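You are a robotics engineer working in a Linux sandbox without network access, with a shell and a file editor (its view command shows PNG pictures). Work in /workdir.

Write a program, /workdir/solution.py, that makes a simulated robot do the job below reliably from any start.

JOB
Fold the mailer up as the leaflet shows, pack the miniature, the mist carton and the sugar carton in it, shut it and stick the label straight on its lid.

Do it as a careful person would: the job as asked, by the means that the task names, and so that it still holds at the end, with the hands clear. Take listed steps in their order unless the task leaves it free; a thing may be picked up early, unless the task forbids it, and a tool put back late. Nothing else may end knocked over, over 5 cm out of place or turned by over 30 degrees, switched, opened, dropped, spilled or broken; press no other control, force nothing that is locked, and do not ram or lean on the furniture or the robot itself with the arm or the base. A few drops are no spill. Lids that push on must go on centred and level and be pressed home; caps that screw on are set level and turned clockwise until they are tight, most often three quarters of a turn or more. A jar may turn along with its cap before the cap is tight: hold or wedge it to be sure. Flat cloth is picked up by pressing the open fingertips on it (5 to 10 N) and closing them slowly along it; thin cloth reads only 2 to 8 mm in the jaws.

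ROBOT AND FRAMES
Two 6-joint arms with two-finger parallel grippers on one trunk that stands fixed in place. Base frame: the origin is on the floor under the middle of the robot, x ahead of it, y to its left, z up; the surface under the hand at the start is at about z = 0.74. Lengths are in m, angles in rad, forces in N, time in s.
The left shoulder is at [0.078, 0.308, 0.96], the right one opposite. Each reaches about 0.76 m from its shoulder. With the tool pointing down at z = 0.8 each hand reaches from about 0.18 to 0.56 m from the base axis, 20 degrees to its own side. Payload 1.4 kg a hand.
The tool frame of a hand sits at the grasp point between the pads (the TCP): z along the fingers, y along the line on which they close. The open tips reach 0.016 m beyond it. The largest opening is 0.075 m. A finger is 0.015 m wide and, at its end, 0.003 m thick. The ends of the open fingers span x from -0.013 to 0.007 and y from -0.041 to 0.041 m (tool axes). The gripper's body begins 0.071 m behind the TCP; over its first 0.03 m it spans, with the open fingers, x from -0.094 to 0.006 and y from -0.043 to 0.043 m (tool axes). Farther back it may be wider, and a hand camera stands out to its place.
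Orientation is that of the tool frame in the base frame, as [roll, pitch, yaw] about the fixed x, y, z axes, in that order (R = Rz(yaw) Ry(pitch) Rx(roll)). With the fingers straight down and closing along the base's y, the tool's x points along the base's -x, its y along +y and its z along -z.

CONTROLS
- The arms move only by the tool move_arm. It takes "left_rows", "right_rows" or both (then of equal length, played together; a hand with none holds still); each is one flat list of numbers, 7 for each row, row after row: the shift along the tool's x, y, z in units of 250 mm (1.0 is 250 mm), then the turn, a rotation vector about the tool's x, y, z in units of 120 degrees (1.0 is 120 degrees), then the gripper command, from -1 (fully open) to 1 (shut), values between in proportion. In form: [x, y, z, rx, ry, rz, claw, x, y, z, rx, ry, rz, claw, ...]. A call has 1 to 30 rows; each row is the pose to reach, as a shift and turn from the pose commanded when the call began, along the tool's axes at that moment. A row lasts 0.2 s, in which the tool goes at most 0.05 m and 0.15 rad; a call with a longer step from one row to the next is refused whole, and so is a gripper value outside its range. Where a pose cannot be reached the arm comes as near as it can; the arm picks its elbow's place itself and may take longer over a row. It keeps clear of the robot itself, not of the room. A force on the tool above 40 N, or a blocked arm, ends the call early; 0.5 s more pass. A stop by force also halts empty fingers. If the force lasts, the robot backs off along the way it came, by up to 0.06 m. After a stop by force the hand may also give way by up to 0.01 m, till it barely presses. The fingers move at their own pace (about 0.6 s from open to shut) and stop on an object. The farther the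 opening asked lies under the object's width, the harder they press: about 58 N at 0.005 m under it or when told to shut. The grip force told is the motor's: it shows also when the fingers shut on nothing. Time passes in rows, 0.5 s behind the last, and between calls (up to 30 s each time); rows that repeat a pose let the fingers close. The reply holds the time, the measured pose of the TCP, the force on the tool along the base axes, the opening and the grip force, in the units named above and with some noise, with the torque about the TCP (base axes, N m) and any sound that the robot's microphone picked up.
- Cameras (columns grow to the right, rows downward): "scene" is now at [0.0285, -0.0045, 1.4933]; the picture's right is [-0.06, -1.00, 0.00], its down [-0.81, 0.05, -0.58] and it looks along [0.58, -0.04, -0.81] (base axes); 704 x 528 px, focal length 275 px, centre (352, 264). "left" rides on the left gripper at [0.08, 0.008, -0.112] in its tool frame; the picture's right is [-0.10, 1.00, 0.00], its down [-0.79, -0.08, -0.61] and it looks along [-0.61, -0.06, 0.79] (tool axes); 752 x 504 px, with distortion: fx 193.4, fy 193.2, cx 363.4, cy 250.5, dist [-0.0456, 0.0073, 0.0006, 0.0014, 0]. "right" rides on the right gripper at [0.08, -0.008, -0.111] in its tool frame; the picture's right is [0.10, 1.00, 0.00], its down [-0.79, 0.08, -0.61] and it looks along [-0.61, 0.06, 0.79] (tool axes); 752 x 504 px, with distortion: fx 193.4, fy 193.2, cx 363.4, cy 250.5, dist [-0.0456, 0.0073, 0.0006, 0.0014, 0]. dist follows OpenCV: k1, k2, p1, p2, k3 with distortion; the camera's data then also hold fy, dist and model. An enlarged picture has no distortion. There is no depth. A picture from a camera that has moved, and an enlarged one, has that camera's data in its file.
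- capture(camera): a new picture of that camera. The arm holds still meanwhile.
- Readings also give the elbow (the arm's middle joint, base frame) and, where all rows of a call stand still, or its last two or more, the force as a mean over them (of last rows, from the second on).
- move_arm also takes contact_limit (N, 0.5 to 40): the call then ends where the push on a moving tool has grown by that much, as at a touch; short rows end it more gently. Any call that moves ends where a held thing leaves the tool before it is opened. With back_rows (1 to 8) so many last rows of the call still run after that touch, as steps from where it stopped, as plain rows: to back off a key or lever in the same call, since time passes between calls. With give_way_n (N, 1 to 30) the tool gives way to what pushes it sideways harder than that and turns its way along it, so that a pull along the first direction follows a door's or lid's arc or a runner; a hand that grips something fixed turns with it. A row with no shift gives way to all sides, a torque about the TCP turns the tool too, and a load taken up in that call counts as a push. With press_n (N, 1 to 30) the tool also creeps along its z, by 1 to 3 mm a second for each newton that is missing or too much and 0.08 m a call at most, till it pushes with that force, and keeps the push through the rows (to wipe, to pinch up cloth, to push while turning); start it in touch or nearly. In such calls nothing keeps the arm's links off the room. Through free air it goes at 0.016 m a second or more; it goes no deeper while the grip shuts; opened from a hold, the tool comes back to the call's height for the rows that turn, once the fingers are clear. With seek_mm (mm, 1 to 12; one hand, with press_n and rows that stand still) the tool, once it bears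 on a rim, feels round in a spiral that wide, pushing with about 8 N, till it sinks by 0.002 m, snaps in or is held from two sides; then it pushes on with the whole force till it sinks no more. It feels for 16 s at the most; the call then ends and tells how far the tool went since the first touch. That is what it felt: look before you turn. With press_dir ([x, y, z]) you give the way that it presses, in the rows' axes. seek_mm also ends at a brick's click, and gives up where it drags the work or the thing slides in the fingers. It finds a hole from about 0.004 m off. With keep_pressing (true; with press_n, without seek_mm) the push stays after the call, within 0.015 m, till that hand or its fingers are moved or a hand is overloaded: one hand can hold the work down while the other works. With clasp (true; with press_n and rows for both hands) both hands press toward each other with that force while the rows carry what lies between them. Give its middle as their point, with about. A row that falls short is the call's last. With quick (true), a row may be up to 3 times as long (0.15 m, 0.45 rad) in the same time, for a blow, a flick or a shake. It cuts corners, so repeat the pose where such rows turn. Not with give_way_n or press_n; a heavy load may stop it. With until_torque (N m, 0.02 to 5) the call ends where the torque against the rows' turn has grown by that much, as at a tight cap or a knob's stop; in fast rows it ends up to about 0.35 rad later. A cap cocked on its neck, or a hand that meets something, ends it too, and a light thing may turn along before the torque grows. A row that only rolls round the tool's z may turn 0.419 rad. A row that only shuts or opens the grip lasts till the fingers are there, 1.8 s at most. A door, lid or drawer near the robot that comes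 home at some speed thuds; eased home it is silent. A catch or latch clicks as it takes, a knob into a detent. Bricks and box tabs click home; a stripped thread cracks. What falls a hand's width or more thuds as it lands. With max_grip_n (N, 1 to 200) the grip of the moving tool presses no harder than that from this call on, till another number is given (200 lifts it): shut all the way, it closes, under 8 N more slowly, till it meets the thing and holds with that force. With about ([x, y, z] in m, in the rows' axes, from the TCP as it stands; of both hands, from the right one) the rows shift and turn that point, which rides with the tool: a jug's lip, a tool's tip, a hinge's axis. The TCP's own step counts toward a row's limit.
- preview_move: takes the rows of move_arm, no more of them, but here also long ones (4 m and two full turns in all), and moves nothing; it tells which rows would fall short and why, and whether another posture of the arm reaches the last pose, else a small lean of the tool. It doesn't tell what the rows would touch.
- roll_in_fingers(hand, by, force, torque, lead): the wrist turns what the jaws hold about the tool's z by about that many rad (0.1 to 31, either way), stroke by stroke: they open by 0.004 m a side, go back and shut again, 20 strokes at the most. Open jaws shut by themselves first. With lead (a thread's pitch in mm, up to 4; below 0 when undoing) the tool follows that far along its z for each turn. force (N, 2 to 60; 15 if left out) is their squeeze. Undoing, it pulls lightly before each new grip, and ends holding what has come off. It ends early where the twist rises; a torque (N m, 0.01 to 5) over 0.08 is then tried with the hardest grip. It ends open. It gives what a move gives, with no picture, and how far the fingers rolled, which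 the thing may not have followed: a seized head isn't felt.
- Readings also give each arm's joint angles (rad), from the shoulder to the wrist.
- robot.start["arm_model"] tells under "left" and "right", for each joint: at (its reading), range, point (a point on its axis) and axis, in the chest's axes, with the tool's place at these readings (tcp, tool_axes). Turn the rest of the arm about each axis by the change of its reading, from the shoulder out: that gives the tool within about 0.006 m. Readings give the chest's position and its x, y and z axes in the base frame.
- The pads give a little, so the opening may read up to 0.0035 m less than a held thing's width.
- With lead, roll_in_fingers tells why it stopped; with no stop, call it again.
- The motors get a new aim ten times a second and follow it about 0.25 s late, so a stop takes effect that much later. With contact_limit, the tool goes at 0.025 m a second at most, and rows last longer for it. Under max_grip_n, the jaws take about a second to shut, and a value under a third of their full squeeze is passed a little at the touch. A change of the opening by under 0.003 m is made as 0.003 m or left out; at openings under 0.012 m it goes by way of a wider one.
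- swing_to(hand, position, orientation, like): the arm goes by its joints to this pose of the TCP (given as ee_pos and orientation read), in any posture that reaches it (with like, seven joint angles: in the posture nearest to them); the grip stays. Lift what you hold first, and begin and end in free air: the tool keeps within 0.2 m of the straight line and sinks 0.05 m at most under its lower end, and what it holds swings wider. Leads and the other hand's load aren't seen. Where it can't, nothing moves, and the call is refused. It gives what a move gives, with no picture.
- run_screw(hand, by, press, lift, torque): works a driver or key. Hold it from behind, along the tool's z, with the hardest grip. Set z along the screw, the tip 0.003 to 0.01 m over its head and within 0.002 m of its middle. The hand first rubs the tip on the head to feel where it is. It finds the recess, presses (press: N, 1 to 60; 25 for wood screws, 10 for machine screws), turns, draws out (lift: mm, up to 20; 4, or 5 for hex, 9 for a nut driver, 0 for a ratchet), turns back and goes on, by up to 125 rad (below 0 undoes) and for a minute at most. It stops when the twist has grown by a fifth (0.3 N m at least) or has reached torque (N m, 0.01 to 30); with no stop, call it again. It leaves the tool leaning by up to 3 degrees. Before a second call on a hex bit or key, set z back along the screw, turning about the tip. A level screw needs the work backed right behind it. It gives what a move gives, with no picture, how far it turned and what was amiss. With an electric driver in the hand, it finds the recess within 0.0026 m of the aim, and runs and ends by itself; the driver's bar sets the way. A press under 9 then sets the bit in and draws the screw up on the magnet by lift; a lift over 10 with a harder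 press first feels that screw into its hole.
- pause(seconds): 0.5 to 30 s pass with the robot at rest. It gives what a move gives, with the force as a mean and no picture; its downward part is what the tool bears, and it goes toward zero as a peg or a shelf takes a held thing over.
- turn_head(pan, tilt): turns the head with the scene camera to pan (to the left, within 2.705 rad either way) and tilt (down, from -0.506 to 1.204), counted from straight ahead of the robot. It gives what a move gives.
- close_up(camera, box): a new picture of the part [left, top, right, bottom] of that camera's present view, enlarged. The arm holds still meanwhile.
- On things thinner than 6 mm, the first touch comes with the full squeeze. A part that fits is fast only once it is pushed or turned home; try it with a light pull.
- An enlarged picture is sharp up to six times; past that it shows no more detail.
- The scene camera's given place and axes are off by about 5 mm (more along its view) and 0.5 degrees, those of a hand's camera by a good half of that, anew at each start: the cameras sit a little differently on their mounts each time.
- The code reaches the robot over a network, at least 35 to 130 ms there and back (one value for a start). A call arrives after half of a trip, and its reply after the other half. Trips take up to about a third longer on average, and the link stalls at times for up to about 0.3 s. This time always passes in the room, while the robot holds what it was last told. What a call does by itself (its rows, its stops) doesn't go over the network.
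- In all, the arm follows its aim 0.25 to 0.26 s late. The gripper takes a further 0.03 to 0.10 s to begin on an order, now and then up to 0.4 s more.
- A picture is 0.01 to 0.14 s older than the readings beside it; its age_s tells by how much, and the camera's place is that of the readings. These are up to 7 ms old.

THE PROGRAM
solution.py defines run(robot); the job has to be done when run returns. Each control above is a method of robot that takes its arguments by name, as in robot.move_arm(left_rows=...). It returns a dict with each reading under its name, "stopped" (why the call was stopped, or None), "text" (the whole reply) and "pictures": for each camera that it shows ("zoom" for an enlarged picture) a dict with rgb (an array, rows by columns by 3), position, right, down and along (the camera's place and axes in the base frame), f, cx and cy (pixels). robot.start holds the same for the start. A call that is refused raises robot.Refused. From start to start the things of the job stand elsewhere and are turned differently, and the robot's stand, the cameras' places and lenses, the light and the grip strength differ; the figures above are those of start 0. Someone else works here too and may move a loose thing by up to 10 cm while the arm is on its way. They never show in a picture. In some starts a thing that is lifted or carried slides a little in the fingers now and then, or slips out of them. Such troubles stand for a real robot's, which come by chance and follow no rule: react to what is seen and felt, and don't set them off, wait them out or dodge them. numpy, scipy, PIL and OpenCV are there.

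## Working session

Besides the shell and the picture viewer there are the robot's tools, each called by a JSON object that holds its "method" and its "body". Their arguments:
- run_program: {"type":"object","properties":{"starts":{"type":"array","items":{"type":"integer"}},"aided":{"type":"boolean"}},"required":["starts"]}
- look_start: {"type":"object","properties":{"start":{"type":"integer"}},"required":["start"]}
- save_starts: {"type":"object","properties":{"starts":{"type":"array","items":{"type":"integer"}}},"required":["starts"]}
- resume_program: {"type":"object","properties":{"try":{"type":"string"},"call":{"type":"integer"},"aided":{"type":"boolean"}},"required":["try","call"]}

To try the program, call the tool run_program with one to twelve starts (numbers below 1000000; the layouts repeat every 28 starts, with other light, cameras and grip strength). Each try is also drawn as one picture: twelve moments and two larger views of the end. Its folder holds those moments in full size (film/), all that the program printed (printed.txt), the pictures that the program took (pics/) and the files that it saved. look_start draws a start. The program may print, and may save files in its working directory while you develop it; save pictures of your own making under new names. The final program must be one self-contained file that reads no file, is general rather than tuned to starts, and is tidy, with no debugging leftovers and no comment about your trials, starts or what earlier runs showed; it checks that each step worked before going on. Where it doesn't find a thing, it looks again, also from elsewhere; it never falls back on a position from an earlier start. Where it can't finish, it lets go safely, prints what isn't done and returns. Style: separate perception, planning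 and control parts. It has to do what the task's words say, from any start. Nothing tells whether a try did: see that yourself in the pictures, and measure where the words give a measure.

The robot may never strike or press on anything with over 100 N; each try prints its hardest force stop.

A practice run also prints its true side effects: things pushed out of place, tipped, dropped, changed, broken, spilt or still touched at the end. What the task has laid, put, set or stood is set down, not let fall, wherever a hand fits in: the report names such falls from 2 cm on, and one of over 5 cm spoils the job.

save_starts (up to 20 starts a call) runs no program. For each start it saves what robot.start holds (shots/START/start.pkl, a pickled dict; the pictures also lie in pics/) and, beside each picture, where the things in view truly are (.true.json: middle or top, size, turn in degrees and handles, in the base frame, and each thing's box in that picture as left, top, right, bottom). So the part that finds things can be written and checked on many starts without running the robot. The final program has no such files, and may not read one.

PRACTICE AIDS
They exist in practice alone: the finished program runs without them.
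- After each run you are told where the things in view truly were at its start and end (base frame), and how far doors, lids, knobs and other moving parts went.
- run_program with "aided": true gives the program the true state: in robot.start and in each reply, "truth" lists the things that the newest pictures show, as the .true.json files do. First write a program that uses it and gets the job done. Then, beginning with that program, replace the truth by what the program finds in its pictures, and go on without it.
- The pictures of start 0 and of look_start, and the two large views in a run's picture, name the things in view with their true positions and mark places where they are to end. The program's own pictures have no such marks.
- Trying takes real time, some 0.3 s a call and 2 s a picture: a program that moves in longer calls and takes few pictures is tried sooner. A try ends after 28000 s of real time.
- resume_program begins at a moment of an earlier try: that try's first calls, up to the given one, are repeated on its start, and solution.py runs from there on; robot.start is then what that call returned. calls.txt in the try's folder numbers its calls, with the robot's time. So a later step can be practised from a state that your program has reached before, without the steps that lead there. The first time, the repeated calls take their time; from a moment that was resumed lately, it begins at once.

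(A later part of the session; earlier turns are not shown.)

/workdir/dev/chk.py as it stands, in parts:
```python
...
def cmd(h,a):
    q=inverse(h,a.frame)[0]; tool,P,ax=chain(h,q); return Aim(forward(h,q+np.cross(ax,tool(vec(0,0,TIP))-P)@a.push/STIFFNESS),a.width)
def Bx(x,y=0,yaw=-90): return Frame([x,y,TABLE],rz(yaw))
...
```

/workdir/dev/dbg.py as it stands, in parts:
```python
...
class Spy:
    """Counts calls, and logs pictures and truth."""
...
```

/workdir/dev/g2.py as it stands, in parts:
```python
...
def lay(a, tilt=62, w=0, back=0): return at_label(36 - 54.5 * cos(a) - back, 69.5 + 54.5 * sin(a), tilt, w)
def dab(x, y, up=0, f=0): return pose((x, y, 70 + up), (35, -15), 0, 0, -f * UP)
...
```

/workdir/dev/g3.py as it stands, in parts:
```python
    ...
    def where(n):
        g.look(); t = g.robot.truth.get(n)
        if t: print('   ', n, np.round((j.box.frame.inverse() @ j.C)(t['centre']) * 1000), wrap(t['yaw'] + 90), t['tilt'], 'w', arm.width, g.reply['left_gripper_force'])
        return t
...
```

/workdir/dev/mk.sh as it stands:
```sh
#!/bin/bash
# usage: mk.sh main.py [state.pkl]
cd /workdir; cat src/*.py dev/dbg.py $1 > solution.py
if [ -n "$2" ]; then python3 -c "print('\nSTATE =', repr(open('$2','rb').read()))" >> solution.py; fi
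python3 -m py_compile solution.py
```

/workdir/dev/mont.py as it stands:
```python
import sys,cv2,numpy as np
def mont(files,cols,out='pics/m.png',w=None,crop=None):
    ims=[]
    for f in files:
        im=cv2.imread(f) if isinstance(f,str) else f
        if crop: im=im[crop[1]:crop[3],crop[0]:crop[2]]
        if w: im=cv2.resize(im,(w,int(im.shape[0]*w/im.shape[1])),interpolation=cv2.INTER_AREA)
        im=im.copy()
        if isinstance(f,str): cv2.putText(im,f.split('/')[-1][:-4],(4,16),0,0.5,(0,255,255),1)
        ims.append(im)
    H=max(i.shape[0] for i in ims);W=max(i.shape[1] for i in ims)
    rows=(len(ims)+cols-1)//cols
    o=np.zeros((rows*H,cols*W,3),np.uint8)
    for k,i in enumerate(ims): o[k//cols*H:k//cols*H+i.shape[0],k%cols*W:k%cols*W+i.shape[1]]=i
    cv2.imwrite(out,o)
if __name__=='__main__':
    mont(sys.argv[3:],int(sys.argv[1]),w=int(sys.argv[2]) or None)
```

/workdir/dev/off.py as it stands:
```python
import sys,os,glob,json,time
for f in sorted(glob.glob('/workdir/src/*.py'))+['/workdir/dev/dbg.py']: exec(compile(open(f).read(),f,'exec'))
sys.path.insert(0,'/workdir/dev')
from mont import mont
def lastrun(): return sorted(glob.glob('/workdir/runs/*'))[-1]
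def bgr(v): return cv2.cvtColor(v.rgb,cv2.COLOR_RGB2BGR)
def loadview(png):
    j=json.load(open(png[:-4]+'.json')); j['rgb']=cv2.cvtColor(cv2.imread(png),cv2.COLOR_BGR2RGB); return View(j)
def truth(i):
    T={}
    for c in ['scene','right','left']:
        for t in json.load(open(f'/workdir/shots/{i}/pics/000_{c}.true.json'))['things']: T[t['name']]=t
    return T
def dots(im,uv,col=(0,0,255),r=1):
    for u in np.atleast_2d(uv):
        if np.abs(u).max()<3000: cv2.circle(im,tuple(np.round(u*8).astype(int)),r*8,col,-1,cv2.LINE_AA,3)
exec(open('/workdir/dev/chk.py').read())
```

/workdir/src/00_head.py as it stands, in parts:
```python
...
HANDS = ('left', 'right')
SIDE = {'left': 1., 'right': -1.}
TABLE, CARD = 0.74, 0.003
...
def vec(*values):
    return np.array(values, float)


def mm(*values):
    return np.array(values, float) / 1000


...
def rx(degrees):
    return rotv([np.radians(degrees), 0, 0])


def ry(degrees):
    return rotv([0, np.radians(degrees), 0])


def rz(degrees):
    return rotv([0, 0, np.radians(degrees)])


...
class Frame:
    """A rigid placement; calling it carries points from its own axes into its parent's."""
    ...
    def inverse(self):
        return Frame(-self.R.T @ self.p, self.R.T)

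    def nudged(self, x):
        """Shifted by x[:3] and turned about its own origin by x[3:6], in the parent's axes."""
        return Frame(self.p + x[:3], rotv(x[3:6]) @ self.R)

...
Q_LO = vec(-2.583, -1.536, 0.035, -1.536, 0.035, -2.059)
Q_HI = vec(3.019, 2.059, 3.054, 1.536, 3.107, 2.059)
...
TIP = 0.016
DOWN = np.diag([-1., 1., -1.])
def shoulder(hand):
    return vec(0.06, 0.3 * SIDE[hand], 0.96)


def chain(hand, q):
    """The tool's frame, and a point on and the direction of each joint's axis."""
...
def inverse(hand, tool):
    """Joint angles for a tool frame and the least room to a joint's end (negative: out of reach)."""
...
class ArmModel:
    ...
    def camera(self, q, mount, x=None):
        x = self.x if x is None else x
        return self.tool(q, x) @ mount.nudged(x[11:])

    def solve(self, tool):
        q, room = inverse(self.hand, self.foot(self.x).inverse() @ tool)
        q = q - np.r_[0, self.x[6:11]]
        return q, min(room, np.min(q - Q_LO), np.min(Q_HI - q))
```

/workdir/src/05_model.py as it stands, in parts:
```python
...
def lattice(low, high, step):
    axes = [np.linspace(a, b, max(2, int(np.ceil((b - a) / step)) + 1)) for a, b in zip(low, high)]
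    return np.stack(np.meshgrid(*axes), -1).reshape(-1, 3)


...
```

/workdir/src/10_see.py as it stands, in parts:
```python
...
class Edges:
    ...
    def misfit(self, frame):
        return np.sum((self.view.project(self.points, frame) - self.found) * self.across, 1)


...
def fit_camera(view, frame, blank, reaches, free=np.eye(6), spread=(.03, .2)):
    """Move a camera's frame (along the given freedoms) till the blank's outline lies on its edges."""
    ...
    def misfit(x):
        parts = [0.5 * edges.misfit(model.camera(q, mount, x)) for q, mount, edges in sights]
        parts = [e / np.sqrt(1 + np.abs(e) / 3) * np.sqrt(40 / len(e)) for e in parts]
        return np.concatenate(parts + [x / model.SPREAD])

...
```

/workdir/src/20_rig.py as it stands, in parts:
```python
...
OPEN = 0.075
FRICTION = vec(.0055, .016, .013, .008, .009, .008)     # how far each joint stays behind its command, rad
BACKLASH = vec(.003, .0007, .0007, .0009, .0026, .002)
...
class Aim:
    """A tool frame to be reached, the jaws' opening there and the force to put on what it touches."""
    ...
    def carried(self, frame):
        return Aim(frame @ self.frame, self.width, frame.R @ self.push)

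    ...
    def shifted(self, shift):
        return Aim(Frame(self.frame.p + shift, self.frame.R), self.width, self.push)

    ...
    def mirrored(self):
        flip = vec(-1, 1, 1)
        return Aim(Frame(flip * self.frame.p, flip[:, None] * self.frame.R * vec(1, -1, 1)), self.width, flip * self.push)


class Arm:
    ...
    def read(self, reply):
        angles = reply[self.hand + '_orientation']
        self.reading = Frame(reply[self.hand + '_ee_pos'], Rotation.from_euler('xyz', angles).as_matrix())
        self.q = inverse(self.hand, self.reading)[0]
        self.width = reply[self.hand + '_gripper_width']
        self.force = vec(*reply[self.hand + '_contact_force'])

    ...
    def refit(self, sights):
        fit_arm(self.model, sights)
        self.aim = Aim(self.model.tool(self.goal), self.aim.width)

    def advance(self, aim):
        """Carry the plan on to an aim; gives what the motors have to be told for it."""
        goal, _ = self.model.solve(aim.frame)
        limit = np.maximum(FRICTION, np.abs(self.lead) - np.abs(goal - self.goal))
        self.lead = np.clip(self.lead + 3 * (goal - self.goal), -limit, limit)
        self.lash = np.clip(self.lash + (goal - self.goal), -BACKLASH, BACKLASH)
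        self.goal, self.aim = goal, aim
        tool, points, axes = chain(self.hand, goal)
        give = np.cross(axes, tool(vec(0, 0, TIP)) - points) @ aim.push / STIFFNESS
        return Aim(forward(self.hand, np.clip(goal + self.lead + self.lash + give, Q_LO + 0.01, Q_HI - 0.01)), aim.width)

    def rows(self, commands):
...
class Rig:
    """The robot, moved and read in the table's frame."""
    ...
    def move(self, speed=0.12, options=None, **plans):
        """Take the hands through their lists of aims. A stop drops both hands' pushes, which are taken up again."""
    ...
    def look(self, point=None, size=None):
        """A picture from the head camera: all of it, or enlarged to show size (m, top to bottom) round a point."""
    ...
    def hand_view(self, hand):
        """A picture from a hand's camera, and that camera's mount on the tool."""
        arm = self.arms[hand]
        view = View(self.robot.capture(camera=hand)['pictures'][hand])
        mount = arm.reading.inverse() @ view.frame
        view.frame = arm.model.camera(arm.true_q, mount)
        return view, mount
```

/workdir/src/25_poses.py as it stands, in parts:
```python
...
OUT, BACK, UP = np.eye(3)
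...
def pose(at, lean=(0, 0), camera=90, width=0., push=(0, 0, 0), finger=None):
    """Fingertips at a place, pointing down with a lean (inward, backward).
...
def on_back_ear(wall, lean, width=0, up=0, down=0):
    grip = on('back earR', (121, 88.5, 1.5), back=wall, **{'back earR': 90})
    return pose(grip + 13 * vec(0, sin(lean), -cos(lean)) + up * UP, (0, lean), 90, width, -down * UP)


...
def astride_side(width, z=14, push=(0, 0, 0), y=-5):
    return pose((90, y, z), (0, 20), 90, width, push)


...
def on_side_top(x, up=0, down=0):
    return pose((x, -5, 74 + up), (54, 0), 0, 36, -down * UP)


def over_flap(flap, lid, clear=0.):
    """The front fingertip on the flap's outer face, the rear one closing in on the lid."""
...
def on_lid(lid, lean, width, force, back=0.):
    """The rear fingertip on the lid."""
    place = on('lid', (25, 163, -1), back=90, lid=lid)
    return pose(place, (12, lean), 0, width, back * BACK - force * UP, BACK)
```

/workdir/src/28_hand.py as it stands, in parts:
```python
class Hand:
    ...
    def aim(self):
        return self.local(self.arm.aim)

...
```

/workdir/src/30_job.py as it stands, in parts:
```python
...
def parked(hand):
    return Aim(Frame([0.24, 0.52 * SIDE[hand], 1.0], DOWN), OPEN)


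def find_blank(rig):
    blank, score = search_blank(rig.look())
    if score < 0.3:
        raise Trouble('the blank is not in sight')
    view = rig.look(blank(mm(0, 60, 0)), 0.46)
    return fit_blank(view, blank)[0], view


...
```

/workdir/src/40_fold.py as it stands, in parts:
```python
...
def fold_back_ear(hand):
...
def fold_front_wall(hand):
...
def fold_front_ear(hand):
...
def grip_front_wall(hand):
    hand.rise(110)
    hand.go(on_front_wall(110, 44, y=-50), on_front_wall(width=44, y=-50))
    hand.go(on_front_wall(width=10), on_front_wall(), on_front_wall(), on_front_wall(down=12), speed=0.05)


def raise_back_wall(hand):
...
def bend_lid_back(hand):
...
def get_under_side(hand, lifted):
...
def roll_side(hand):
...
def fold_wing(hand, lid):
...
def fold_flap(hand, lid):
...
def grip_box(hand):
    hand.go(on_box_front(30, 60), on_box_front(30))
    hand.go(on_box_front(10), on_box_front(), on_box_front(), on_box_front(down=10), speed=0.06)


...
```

```bash
cd /workdir
cat > /tmp/e.py <<'E'
exec(open('/workdir/dev/off.py').read()); exec(open('/workdir/dev/g2.py').read())
class FJ:
    def note(s,*a,**k): pass
    keep=note
class FR:
    clicks=0
    class robot:
        @staticmethod
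        def pause(**k): pass
class FH:
    def __init__(s,name,log): s.name=name; s.log=log; s.job=FJ(); s.rig=FR(); s.aim=pose((150,0,120))
    def go(s,*aims,**k):
        for a in aims: s.log.append((s.name,a)); s.aim=a
    def settle(s): pass
    def rise(s,*a): pass
    def follow(s,a,m): s.go(*a)
    def press(s,place,lean,force,height=110): s.go(pose((*place,height),lean),pose((*place,3),lean,push=-force*UP))
def rec(f):
    log=[]; L,R=FH('left',log),FH('right',log); L.other,R.other=R,L
    try: f(L,R)
    except Trouble: pass
    return log
def close(L,R):
    L.go(on_side_top(86,50),on_side_top(86,down=13),on_side_top(116,30)); R.go(over_flap(55,-20,10).shifted(mm(30,0,40)),*(over_flap(a,l) for l,a in ((-20,55),(0,80),(24,107),(42,117))),*(on_lid(l,b,43,5,3.5) for l,b in ((46,10),(61,22))),on_lid(90,12,68,20))
OPS=dict(
 bearL=lambda L,R:(R.press((35,0),(20,0),20),fold_back_ear(L)),
 front=lambda L,R:(R.press((45,20),(22,0),20),fold_front_wall(L)),
 fearL=lambda L,R:(R.press((140,0),(5,0),15),fold_front_ear(L)),
 bearR=lambda L,R:(L.press((35,0),(20,0),20),fold_back_ear(R)),
 fearR=lambda L,R:(L.press((140,0),(5,0),15),fold_front_ear(R)),
 back=lambda L,R:(grip_front_wall(L),raise_back_wall(R)),
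 lid=lambda L,R:bend_lid_back(L),
 rollL=lambda L,R:(R.go(on_back_ear(94,25,0,0,20)),get_under_side(L,[R.aim.shifted(0.042*UP)]),roll_side(L)),
 rollR=lambda L,R:(L.go(astride_side(0,36,-10*UP,y=-15)),get_under_side(R,[L.aim.shifted(0.035*UP)]),roll_side(R)),
 pack=lambda L,R:L.go(pose((0,0,15),(0,0),0),pose((0,0,110),(0,0),0)),
 wingL=lambda L,R:(grip_box(R),fold_wing(L,-24)),
 wingR=lambda L,R:(grip_box(L),fold_wing(R,-20)),
 flap=lambda L,R:(grip_box(L),fold_flap(R,-20)),
 close=close,
 label=lambda L,R:(R.go(lay(28).shifted(mm(0,0,30)),lay(7),lay(6,w=10,back=25)),L.go(dab(0,22,20),dab(0,22,0,4))))
def worst(log,B):
    w=(9,'')
    for h,a in log:
        a=(a.mirrored() if h=='left' else a).carried(B); c=cmd(h,a) if a.push.any() else a
        for t in (a,c):
            q,r=inverse(h,t.frame)
            if r<w[0]: w=(r,h[0]+str(np.argmin(np.minimum(q-Q_LO,Q_HI-q))+1) if r>=np.minimum(q-Q_LO,Q_HI-q).min()-1e-9 else h[0]+'x')
        P=c.frame(KEY); d=np.c_[P[:,0]-0.15,P[:,2]-0.865]; p=np.where(d.max(1)>0,np.linalg.norm(np.maximum(d,0),axis=1),d.max(1)).min()*5
        if p<w[0]: w=(p,h[0]+'P')
    return w
KEY=np.vstack([lattice(mm(-94,-43,-100),mm(6,43,-71),1),lattice(mm(62,-26,-140),mm(104,26,-100),1),lattice(mm(-74,-30,-200),mm(-14,30,-100),1)])
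if __name__=='__main__':
  yaw=float(sys.argv[1]); ys=(0.12,0.08,0.04,0,-0.04,-0.08,-0.12)
  for n,f in OPS.items():
    if len(sys.argv)>2 and n not in sys.argv[2:]: continue
    log=rec(f); log=log[::2]+log[-1:]
    for x in (0.46,0.43,0.40,0.37,0.34):
        print(f'{n if x==0.46 else "":6s}{x:.2f}',' '.join('%3d%s'%(max(-99,100*w[0]),w[1]) for w in [worst(log,Bx(x,y,yaw)) for y in ys]))
E
python3 /tmp/e.py -90
```

```text
bearL 0.46 -33rx -14lx -31lx -63lx -99lx -99lx -99lx
      0.43  22rx  24l4  21l4   2lx -36lx -82lx -99lx
      0.40  38l4  38l4  36l4  33l4  25lx -20lx -73lx
      0.37  48l4  48l4  47l4  44l4  40l4  33l4 -15lx
      0.34  55l4  56l4  55l4  53l4  50l4  45l4  37l4
front 0.46 -47rx  -3rx  34rx  42r4  43lP  43lP  43r4
      0.43  10rx  29l3  29lP  29lP  29lP  29lP  29lP
      0.40   9l3  14lP  14lP  14lP  14lP  14lP  14lP
      0.37   0lP   0lP   0lP   0lP   0lP   0lP   0lP
      0.34  -8lP  -8lP  -8lP  -8lP  -8lP  -8lP  -8lP
fearL 0.46   4rx  23r4  31r4  29l4  19l4  -1l4 -53lx
      0.43  27r4  36r4  42r4  38l4  31l4  21l4  -2lx
      0.40  39r4  45r4  50r4  39l6  29l6  20l6  12l6
      0.37  47r4  48lP  47l6  35l6  24l6  15l6   7l6
      0.34  34lP  34lP  34lP  30l6  19l6   9l6   1l6
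bearR 0.46 -99rx -99rx -99rx -63rx -31rx -14rx -33lx
      0.43 -99rx -82rx -36rx   2rx  21r4  24r4  22lx
      0.40 -73rx -20rx  25rx  33r4  36r4  38r4  38r4
      0.37 -15rx  33r4  40r4  44r4  47r4  48r4  48r4
      0.34  37r4  45r4  50r4  53r4  55r4  56r4  55r4
fearR 0.46 -53rx  -1r4  19r4  29r4  31l4  23l4   4lx
      0.43  -2rx  21r4  31r4  38r4  42l4  36l4  27l4
      0.40  12r6  20r6  29r6  39r6  50l4  45l4  39l4
      0.37   7r6  15r6  24r6  35r6  47r6  48rP  47l4
      0.34   1r6   9r6  19r6  30r6  34rP  34rP  34rP
back  0.46 -99rx -99rx -99rx -99rx -95rx -69rx -50rx
      0.43 -99rx -99rx -99rx -61rx -28rx  -6r4  10r4
      0.40 -99rx -84rx -37rx   0r4   3rP   0rP  -1rP
      0.37 -78rx -25rx  -4rP  -7rP  -9rP -12rP -14rP
      0.34 -23rx -15rP -17rP -19rP -21rP -24rP -27rP
lid   0.46  74l4  80l4  84l4  86l4  78lx  41lx  -3lx
      0.43  80l4  87l4  92l4  95l4  95l4  93l4  51lx
      0.40  83l5  89l5  94l5  99l5 101lP 101lP  98l4
      0.37  84l5  88lP  88lP  88lP  88lP  88lP  88lP
      0.34  75lP  75lP  75lP  75lP  75lP  75lP  75lP
rollL 0.46 -16l4   8l4  26l4  41l4  56l4  59lP  59rP
      0.43   3l4  20l4  35l4  44lP  44lP  45lP  45rP
      0.40  13l4  28lP  29lP  29lP  30lP  31lP  31rP
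      0.37  13lP  14lP  15lP  15lP  16lP  17lP  16rP
      0.34   2lP   1lP   1lP   2lP   2lP   3rP   3rP
rollR 0.46  60rP  59rP  56r4  41r4  26r4   8r4 -16r4
      0.43  46rP  45rP  44rP  44rP  35r4  20r4   3r4
      0.40  32rP  31rP  30rP  29rP  29rP  28rP  13r4
      0.37  18rP  17rP  16rP  15rP  15rP  14rP  13rP
      0.34   4rP   3rP   2rP   2rP   1rP   1rP   2rP
pack  0.46  35l4  27l4  13l4 -28lx -91lx -99lx -99lx
      0.43  43l4  36l4  27l4  10l4 -41lx -99lx -99lx
      0.40  50l4  44l4  36l4  24l4   0l4 -65lx -99lx
      0.37  55l4  50l4  43l4  33l4  19l4 -23lx -99lx
      0.34  59l4  54l4  48l4  40l4  28l4   7l4 -61lx
wingL 0.46 -99lx -99lx -86lx -63lx -47lx -36lx -33lx
      0.43 -77lx -44lx -31l4 -10l4  12l4  28l4  35lx
      0.40 -52l4 -24l4  -4l4  14l4  31l4  47l4  53l5
      0.37 -25l4  -7l4   9l4  26l4  43l4  52l5  54l5
      0.34 -14l4   1l4  18l4  35l4  50rP  50rP  50rP
wingR 0.46 -28rx -31rx -41rx -58rx -81rx -99rx -99rx
      0.43  40rx  30r4  13r4  -7r4 -31r4 -41r4 -72rx
      0.40  53r5  47r4  31r4  14r4  -3r4 -23r4 -53r4
      0.37  54r5  52r5  43r4  26r4   9r4  -7r4 -25r4
      0.34  50lP  50lP  50lP  35r4  18r4   1r4 -14r4
flap  0.46 -45rx -25rx -13rx  -8rx -11rx -21rx -37rx
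      0.43  17rx  37rx  36r4  28r4  18r4   5r4 -10r4
      0.40  43r4  37r4  32r4  28r4  26r4  18r4   4r4
      0.37  38r4  31r4  25r4  21r4  18r4  18r4  13r4
      0.34  33r4  26r4  19r4  14r4  10r4   9r4   9r3
close 0.46 -99rx -54rx   2rx  51r4  61r4  67l5  71l5
      0.43 -71rx  -7rx  49rx  61r4  64l5  68l5  68rP
      0.40 -28rx  35rx  58rP  57rP  56rP  55rP  54rP
      0.37  11rx  38l6  44rP  43rP  42rP  41rP  40rP
      0.34  14l6  31rP  30rP  30rP  29rP  28rP  26rP
label 0.46   4r6   8r6  12r6  16r6 -12lx -54lx -99lx
      0.43   1r6   4r6   8r6  13r6  18r6   6lx -42lx
      0.40  -3r6   0r6   4r6   9r6  14r4   0r4 -12r4
      0.37  -8r6  -4r6   0r6   4r6   6r4 -13r4 -34r4
      0.34 -14r6 -11r6  -7r6  -2r6   1r4 -28r4 -67r4
```

```bash
cd /workdir && cat > /tmp/f.py <<'E'
import sys; sys.argv=['x']; __name__='m'
exec(open('/tmp/e.py').read())
for n in ('back','front'):
    log=rec(OPS[n]); B=Bx(0.40,-0.04)
    r=sorted([(worst([l],B),k) for k,l in enumerate(log)])[:7]
    for w,k in r:
        h,a=log[k]; print(n,k,h,'%.2f'%w[0],w[1],np.round(a.frame(vec(0,0,TIP))*1000),np.round(a.frame.R[:,2],2),a.push)
log=rec(OPS['back'])[::2]
for yaw in (-120,-105,-75,-60):
    for x in (0.43,0.40,0.37):
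        print(yaw,f'{x:.2f}',' '.join('%3d%s'%(max(-99,100*w[0]),w[1]) for w in [worst(log,Bx(x,y,yaw)) for y in (0.12,0.08,0.04,0,-0.04,-0.08,-0.12)]))
E
python3 /tmp/f.py; grep -n "platform\|meet" runs/0[0-4]*/printed.txt | cut -c1-260 | head
```

```text
back 60 right 0.03 rP [90. 22. 33.] [-0.    0.75 -0.67] [ -0.  -0. -20.]
back 6 right 0.18 r4 [ 90.  88. 100.] [-0.  0. -1.] [0. 0. 0.]
back 59 right 0.43 rP [90. 22. 33.] [-0.    0.75 -0.67] [0. 0. 0.]
back 7 right 0.45 r4 [90. 88. 20.] [-0.  0. -1.] [0. 0. 0.]
back 8 right 0.45 r4 [90. 88. 20.] [-0.  0. -1.] [0. 0. 0.]
back 9 right 0.45 r4 [90. 88. 20.] [-0.  0. -1.] [0. 0. 0.]
back 10 right 0.45 r4 [90. 88. 20.] [-0.  0. -1.] [0. 0. 0.]
front 42 left 0.15 lP [  45. -111.   15.] [-0.37  0.46 -0.8 ] [0. 0. 0.]
front 43 left 0.24 lP [ 45. -93.  15.] [-0.37  0.46 -0.8 ] [0. 0. 0.]
front 41 left 0.26 lP [  45. -111.   75.] [-0.37  0.46 -0.8 ] [0. 0. 0.]
front 44 left 0.32 lP [ 45. -93.  15.] [-0.37  0.46 -0.8 ] [0.     3.5293 1.7547]
front 45 left 0.32 lP [ 45. -92.  20.] [-0.37  0.46 -0.8 ] [0.     3.3536 1.5391]
front 26 left 0.33 lP [141. -80.  22.] [-0.82  0.   -0.57] [0. 0. 0.]
front 27 left 0.33 lP [133. -80.  16.] [-0.82  0.   -0.57] [0. 0. 0.]
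-120 0.43  -6r4  17rP  15rP  13rP  11rP   9rP   6rP
-120 0.40   5rP   4rP   2rP   1rP   0rP  -3rP  -6rP
-120 0.37  -7rP  -8rP  -9rP -10rP -12rP -15rP -18rP
-105 0.43 -99rx -52rx -10rx  12rP  10rP   8rP   5rP
-105 0.40 -40rx   3rP   2rP   0rP  -1rP  -4rP  -7rP
-105 0.37  -7rP  -8rP -10rP -11rP -14rP -16rP -19rP
-75 0.43 -99rx -99rx -99rx -99rx -99rx -68rx -42rx
-75 0.40 -99rx -99rx -99rx -74rx -34rx  -6r4   8rP
-75 0.37 -99rx -99rx -58rx -12rx  -2rP  -4rP  -5rP
-60 0.43 -99rx -99rx -99rx -99rx -99rx -99rx -88rx
-60 0.40 -99rx -99rx -99rx -99rx -93rx -53rx -21rx
-60 0.37 -99rx -99rx -99rx -76rx -30rx   6r4   9rP
runs/013_start5/printed.txt:9:#45 TEXT left hand out of reach, approached as far as the arm can: row 5 (row 5: the arm would meet the other arm; short by 0.008 m and 0.035 rad) / left joints allow a turn about the tool's z of: [1.396, 0.0]
runs/013_start5/printed.txt:11:#46 TEXT left hand out of reach, approached as far as the arm can: row 1 (row 1: the arm would meet the other arm; short by 0.012 m and 0.017 rad) / left joints allow a turn about the tool's z of: [1.396, 0.0]
runs/013_start5/printed.txt:17:#50 TEXT left hand out of reach, approached as far as the arm can: row 3 (row 3: the arm would meet the other arm; short by 0.003 m and 0.017 rad) / left joints allow a turn about the tool's z of: [1.396, 0.0]
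runs/014_start5/printed.txt:1:left hand would fall short: row 1, 2, 3, 4, 5, 6, 7, 8, 9, 10, 11, 12, 13, 14, 15, 16, 17, 18, 19, 20, 21, 22, 23, 24, 25, 26, 27, 28, 29, 30 (row 1: the arm would meet the robot's body; short by 0.005 m and 0.017 rad; no clear po
runs/014_start5/printed.txt:2:left hand would fall short: row 19 (row 19: the arm would meet the other arm; short by 0.004 m and 0.0 rad; another posture of the arm reaches the last pose)
runs/015_start5/printed.txt:1:left hand would fall short: row 2 (row 2: the arm would meet the robot's body; short by 0.016 m and 0.0 rad; no clear posture reaches the last pose from here; it does with the tool turned by [0.017, 0.262, -0.017] rad about the ba
runs/015_start5/printed.txt:2:left hand would fall short: row 4 (row 4: the arm would meet the robot's body; short by 0.015 m and 0.0 rad; no clear posture reaches the last pose from here; it does with the tool turned by [0.017, 0.262, -0.017] rad about the ba
runs/016_start5/printed.txt:22:<run_path>.Trouble: left hand would fall short: row 4, 5 (row 4: the arm would meet the other arm; short by 0.004 m and 0.0 rad; no clear posture reaches the last pose from here; it does with the tool turned by [0.157, -0.175, 0.
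runs/020_start5/printed.txt:22:<run_path>.Trouble: left hand would fall short: row 1, 2, 3 (row 1: the arm would meet the other arm; short by 0.009 m and 0.017 rad; another posture of the arm reaches the last pose)
runs/021_start5/printed.txt:17:<run_path>.Trouble: left hand would fall short: row 4, 5, 6, 7, 8, 9, 10 (row 4: the arm would meet the other arm; short by 0.003 m and 0.0 rad; no clear posture reaches the last pose from here; it does with the tool turned by [-
```

```bash
cd /workdir && ls -ld --time-style=full-iso runs/06* | cut -c30- && ls -l --time-style=full-iso solution.py runs/061*/fric.pkl | cut -c30- && head -5 runs/061_start0/calls.txt | cut -c1-200 && cat shots/5/pics/000_scene.true.json | cut -c1-900
```

```text
 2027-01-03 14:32:24.182138256 +0000 runs/060_start5
 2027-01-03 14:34:53.830145410 +0000 runs/061_start0
 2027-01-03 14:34:53.818145409 +0000 runs/061_start15
 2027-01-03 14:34:54.150145425 +0000 runs/061_start5
 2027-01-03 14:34:58.254145621 +0000 runs/061_start9
9 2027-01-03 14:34:46.690246916 +0000 runs/061_start0/fric.pkl
9 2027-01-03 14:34:46.794236211 +0000 runs/061_start15/fric.pkl
9 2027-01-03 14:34:47.528005945 +0000 runs/061_start5/fric.pkl
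9 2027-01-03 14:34:51.512853122 +0000 runs/061_start9/fric.pkl
0 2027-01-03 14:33:12.058563814 +0000 solution.py
1 0.1 s preview_move
2 2.2 s move_arm
3 2.3 s preview_move
4 4.3 s move_arm
5 5.4 s move_arm
{"time_s": 0.0, "things": [{"name": "mailer", "centre": [0.425, -0.045, 0.741], "size": [0.186, 0.093, 0.003], "yaw": -96.0, "tilt": 0, "foot_top_z": [0.74, 0.743], "box": [325, 222, 389, 252]}, {"name": "miniature", "centre": [0.374, 0.265, 0.75], "size": [0.098, 0.048, 0.02], "yaw": -5.0, "tilt": 0, "foot_top_z": [0.74, 0.76], "box": [238, 241, 263, 275]}, {"name": "mailer inside", "top": [0.429, -0.046, 0.743], "size": [0.142, 0.066], "yaw": -96.0}, {"name": "mist carton", "centre": [0.59, 0.196, 0.748], "size": [0.098, 0.03, 0.017], "yaw": -11.0, "tilt": 0, "foot_top_z": [0.74, 0.757], "box": [269, 180, 286, 209]}, {"name": "sugar carton", "centre": [0.428, 0.373, 0.748], "size": [0.07, 0.05, 0.016], "yaw": 153.0, "tilt": 0, "foot_top_z": [0.74, 0.756], "box": [200, 230, 230, 257]}, {"name": "label", "centre": [0.407, -0.37, 0.815], "size": [0.048, 0.066, 0.0], "yaw": -101.0, "tilt":
```

```bash
cd /workdir && cat > dev/g5.py <<'E'

def run(robot):
    g = Rig(Spy(robot)); T0 = {t['name']: t for t in robot.start['truth']}
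    g.move(speed=0.2, left=[parked('left')], right=[parked('right')])
    g.robot.turn_head(pan=0., tilt=1.1)
    g.look(); T = dict(g.robot.truth); pics = {}
    def store(k, v): pics[k] = dict(rgb=v.rgb, position=v.frame.p, right=v.frame.R[:,0], down=v.frame.R[:,1], along=v.frame.R[:,2], f=v.f[0], fy=v.f[1], cx=v.centre[0], cy=v.centre[1], dist=v.dist)
    store('all', g.overview); store('table', g.look(vec(0.45, 0, TABLE), 1.05))
    for n in ('miniature', 'mist carton', 'sugar carton', 'label'):
        if n in T: store(n, g.look(vec(*T[n]['centre']), 0.22))
    blank, view = find_blank(g); store('blank', view)
    frame, _, hits = fit_camera(view, view.frame, blank, (3, 2), spread=(.005, .01))
    g.eye_error = frame @ view.frame.inverse()
    S = {}
    for hand in HANDS:
        arm, s = g.arms[hand], SIDE[hand]
        middle = vec(np.clip(blank.p[0], 0.35, 0.40), s * np.clip(s * blank.p[1], -0.04, 0.10), TABLE)
        stations = [((0, 80, 160), 0, 0, 0), ((30, 60, 130), 10, 0, -70), ((40, 130, 120), 40, 10, -20), ((-40, 140, 110), 45, 30, 50),
                ((-40, 30, 130), 5, 30, 0), ((-20, -20, 130), 20, 10, 70), ((20, -30, 130), 0, 5, 100), ((-20, 110, 120), -15, -10, 40), ((-50, 90, 110), 0, 0, -80)]
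        sights = []; out = hand[0]
        for k, (place, side, ahead, roll) in enumerate(stations):
            aim = Aim(Frame(middle + mm(*place) * [1, s, 1], rx(-s * side) @ ry(-ahead) @ rz(-s * roll) @ DOWN), OPEN)
            if arm.model.solve(aim.frame)[1] < 0.05: out += ' skip'; continue
            try: g.move(speed=0.18, **{hand: [aim]})
            except Trouble as e: out += ' !!' + str(e)[:60]; continue
            view, mount = g.hand_view(hand); store(f'{hand}{k}', view); S[f'{hand}{k}'] = (arm.true_q, mount.p, mount.R)
            starts = [np.zeros(6)] if len(sights) > 1 else [np.r_[0, 0, 0, v] for v in np.r_[np.zeros((1, 3)), 0.07 * np.eye(3), -0.07 * np.eye(3)]]
            reaches = (16, 10, 6, 4, 3) if len(sights) > 1 else (25, 16, 10, 6, 4, 3)
            frame, edges, hits = max((fit_camera(view, view.frame.nudged(x), blank, reaches) for x in starts), key=lambda fit: fit[2])
            if hits > 90: sights.append((arm.true_q, mount, edges)); arm.refit(sights)
            out += f' {hits}/{np.linalg.norm(frame.p - view.frame.p) * 1000:.0f}'
        print(out, [round(float(np.median(np.abs(e.misfit(arm.model.camera(q, m))))), 1) for q, m, e in sights])
        for n in (('miniature', 'mist carton', 'sugar carton') if hand == 'left' else ('label',)):
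            if n not in T: continue
            c = vec(*T[n]['centre']); d = c - shoulder(hand); d[2] = 0; r = np.linalg.norm(d); az = np.degrees(np.arctan2(d[1], d[0]))
            aim = Aim(Frame(c + vec(0, 0, 0.09) - max(0.02, r - 0.42) * d / r, rz(az) @ ry(-15) @ DOWN), OPEN)
            try: g.move(speed=0.18, **{hand: [aim]})
            except Trouble as e: print(n, str(e)[:60]); continue
            view, mount = g.hand_view(hand); store('h' + n, view); S['h' + n] = (arm.true_q, mount.p, mount.R)
        g.move(speed=0.2, **{hand: [parked(hand)]})
    pickle.dump(dict(pics=pics, T=T, S=S, blank=(blank.p, blank.R), eye=(g.eye_error.p, g.eye_error.R), x={h: a.model.x for h, a in g.arms.items()}), open('survey.pkl', 'wb'))
E
python3 - <<'E'
import re
p='/workdir/src/20_rig.py'; s=open(p).read()
s=s.replace("FRICTION = vec(.0055, .016, .013, .008, .009, .008)     # how far each joint stays behind its command, rad","FRICTION = vec(.0045, .012, .0095, .007, .0075, .006)   # how far each joint stays behind its command, rad")
s=s.replace("""        limit = np.maximum(FRICTION, np.abs(self.lead) - np.abs(goal - self.goal))
""","""        tool, points, axes = chain(self.hand, goal)
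        friction = FRICTION + vec(0, 0.019, 0, 0, 0, 0) * (np.linalg.norm(points[4] - points[0]) - 0.35)
        limit = np.maximum(friction, np.abs(self.lead) - np.abs(goal - self.goal))
""").replace("""        self.goal, self.aim = goal, aim
        tool, points, axes = chain(self.hand, goal)
""","""        self.goal, self.aim = goal, aim
""")
open(p,'w').write(s)
E
dev/mk.sh dev/g5.py
```

```text
(no output)
```

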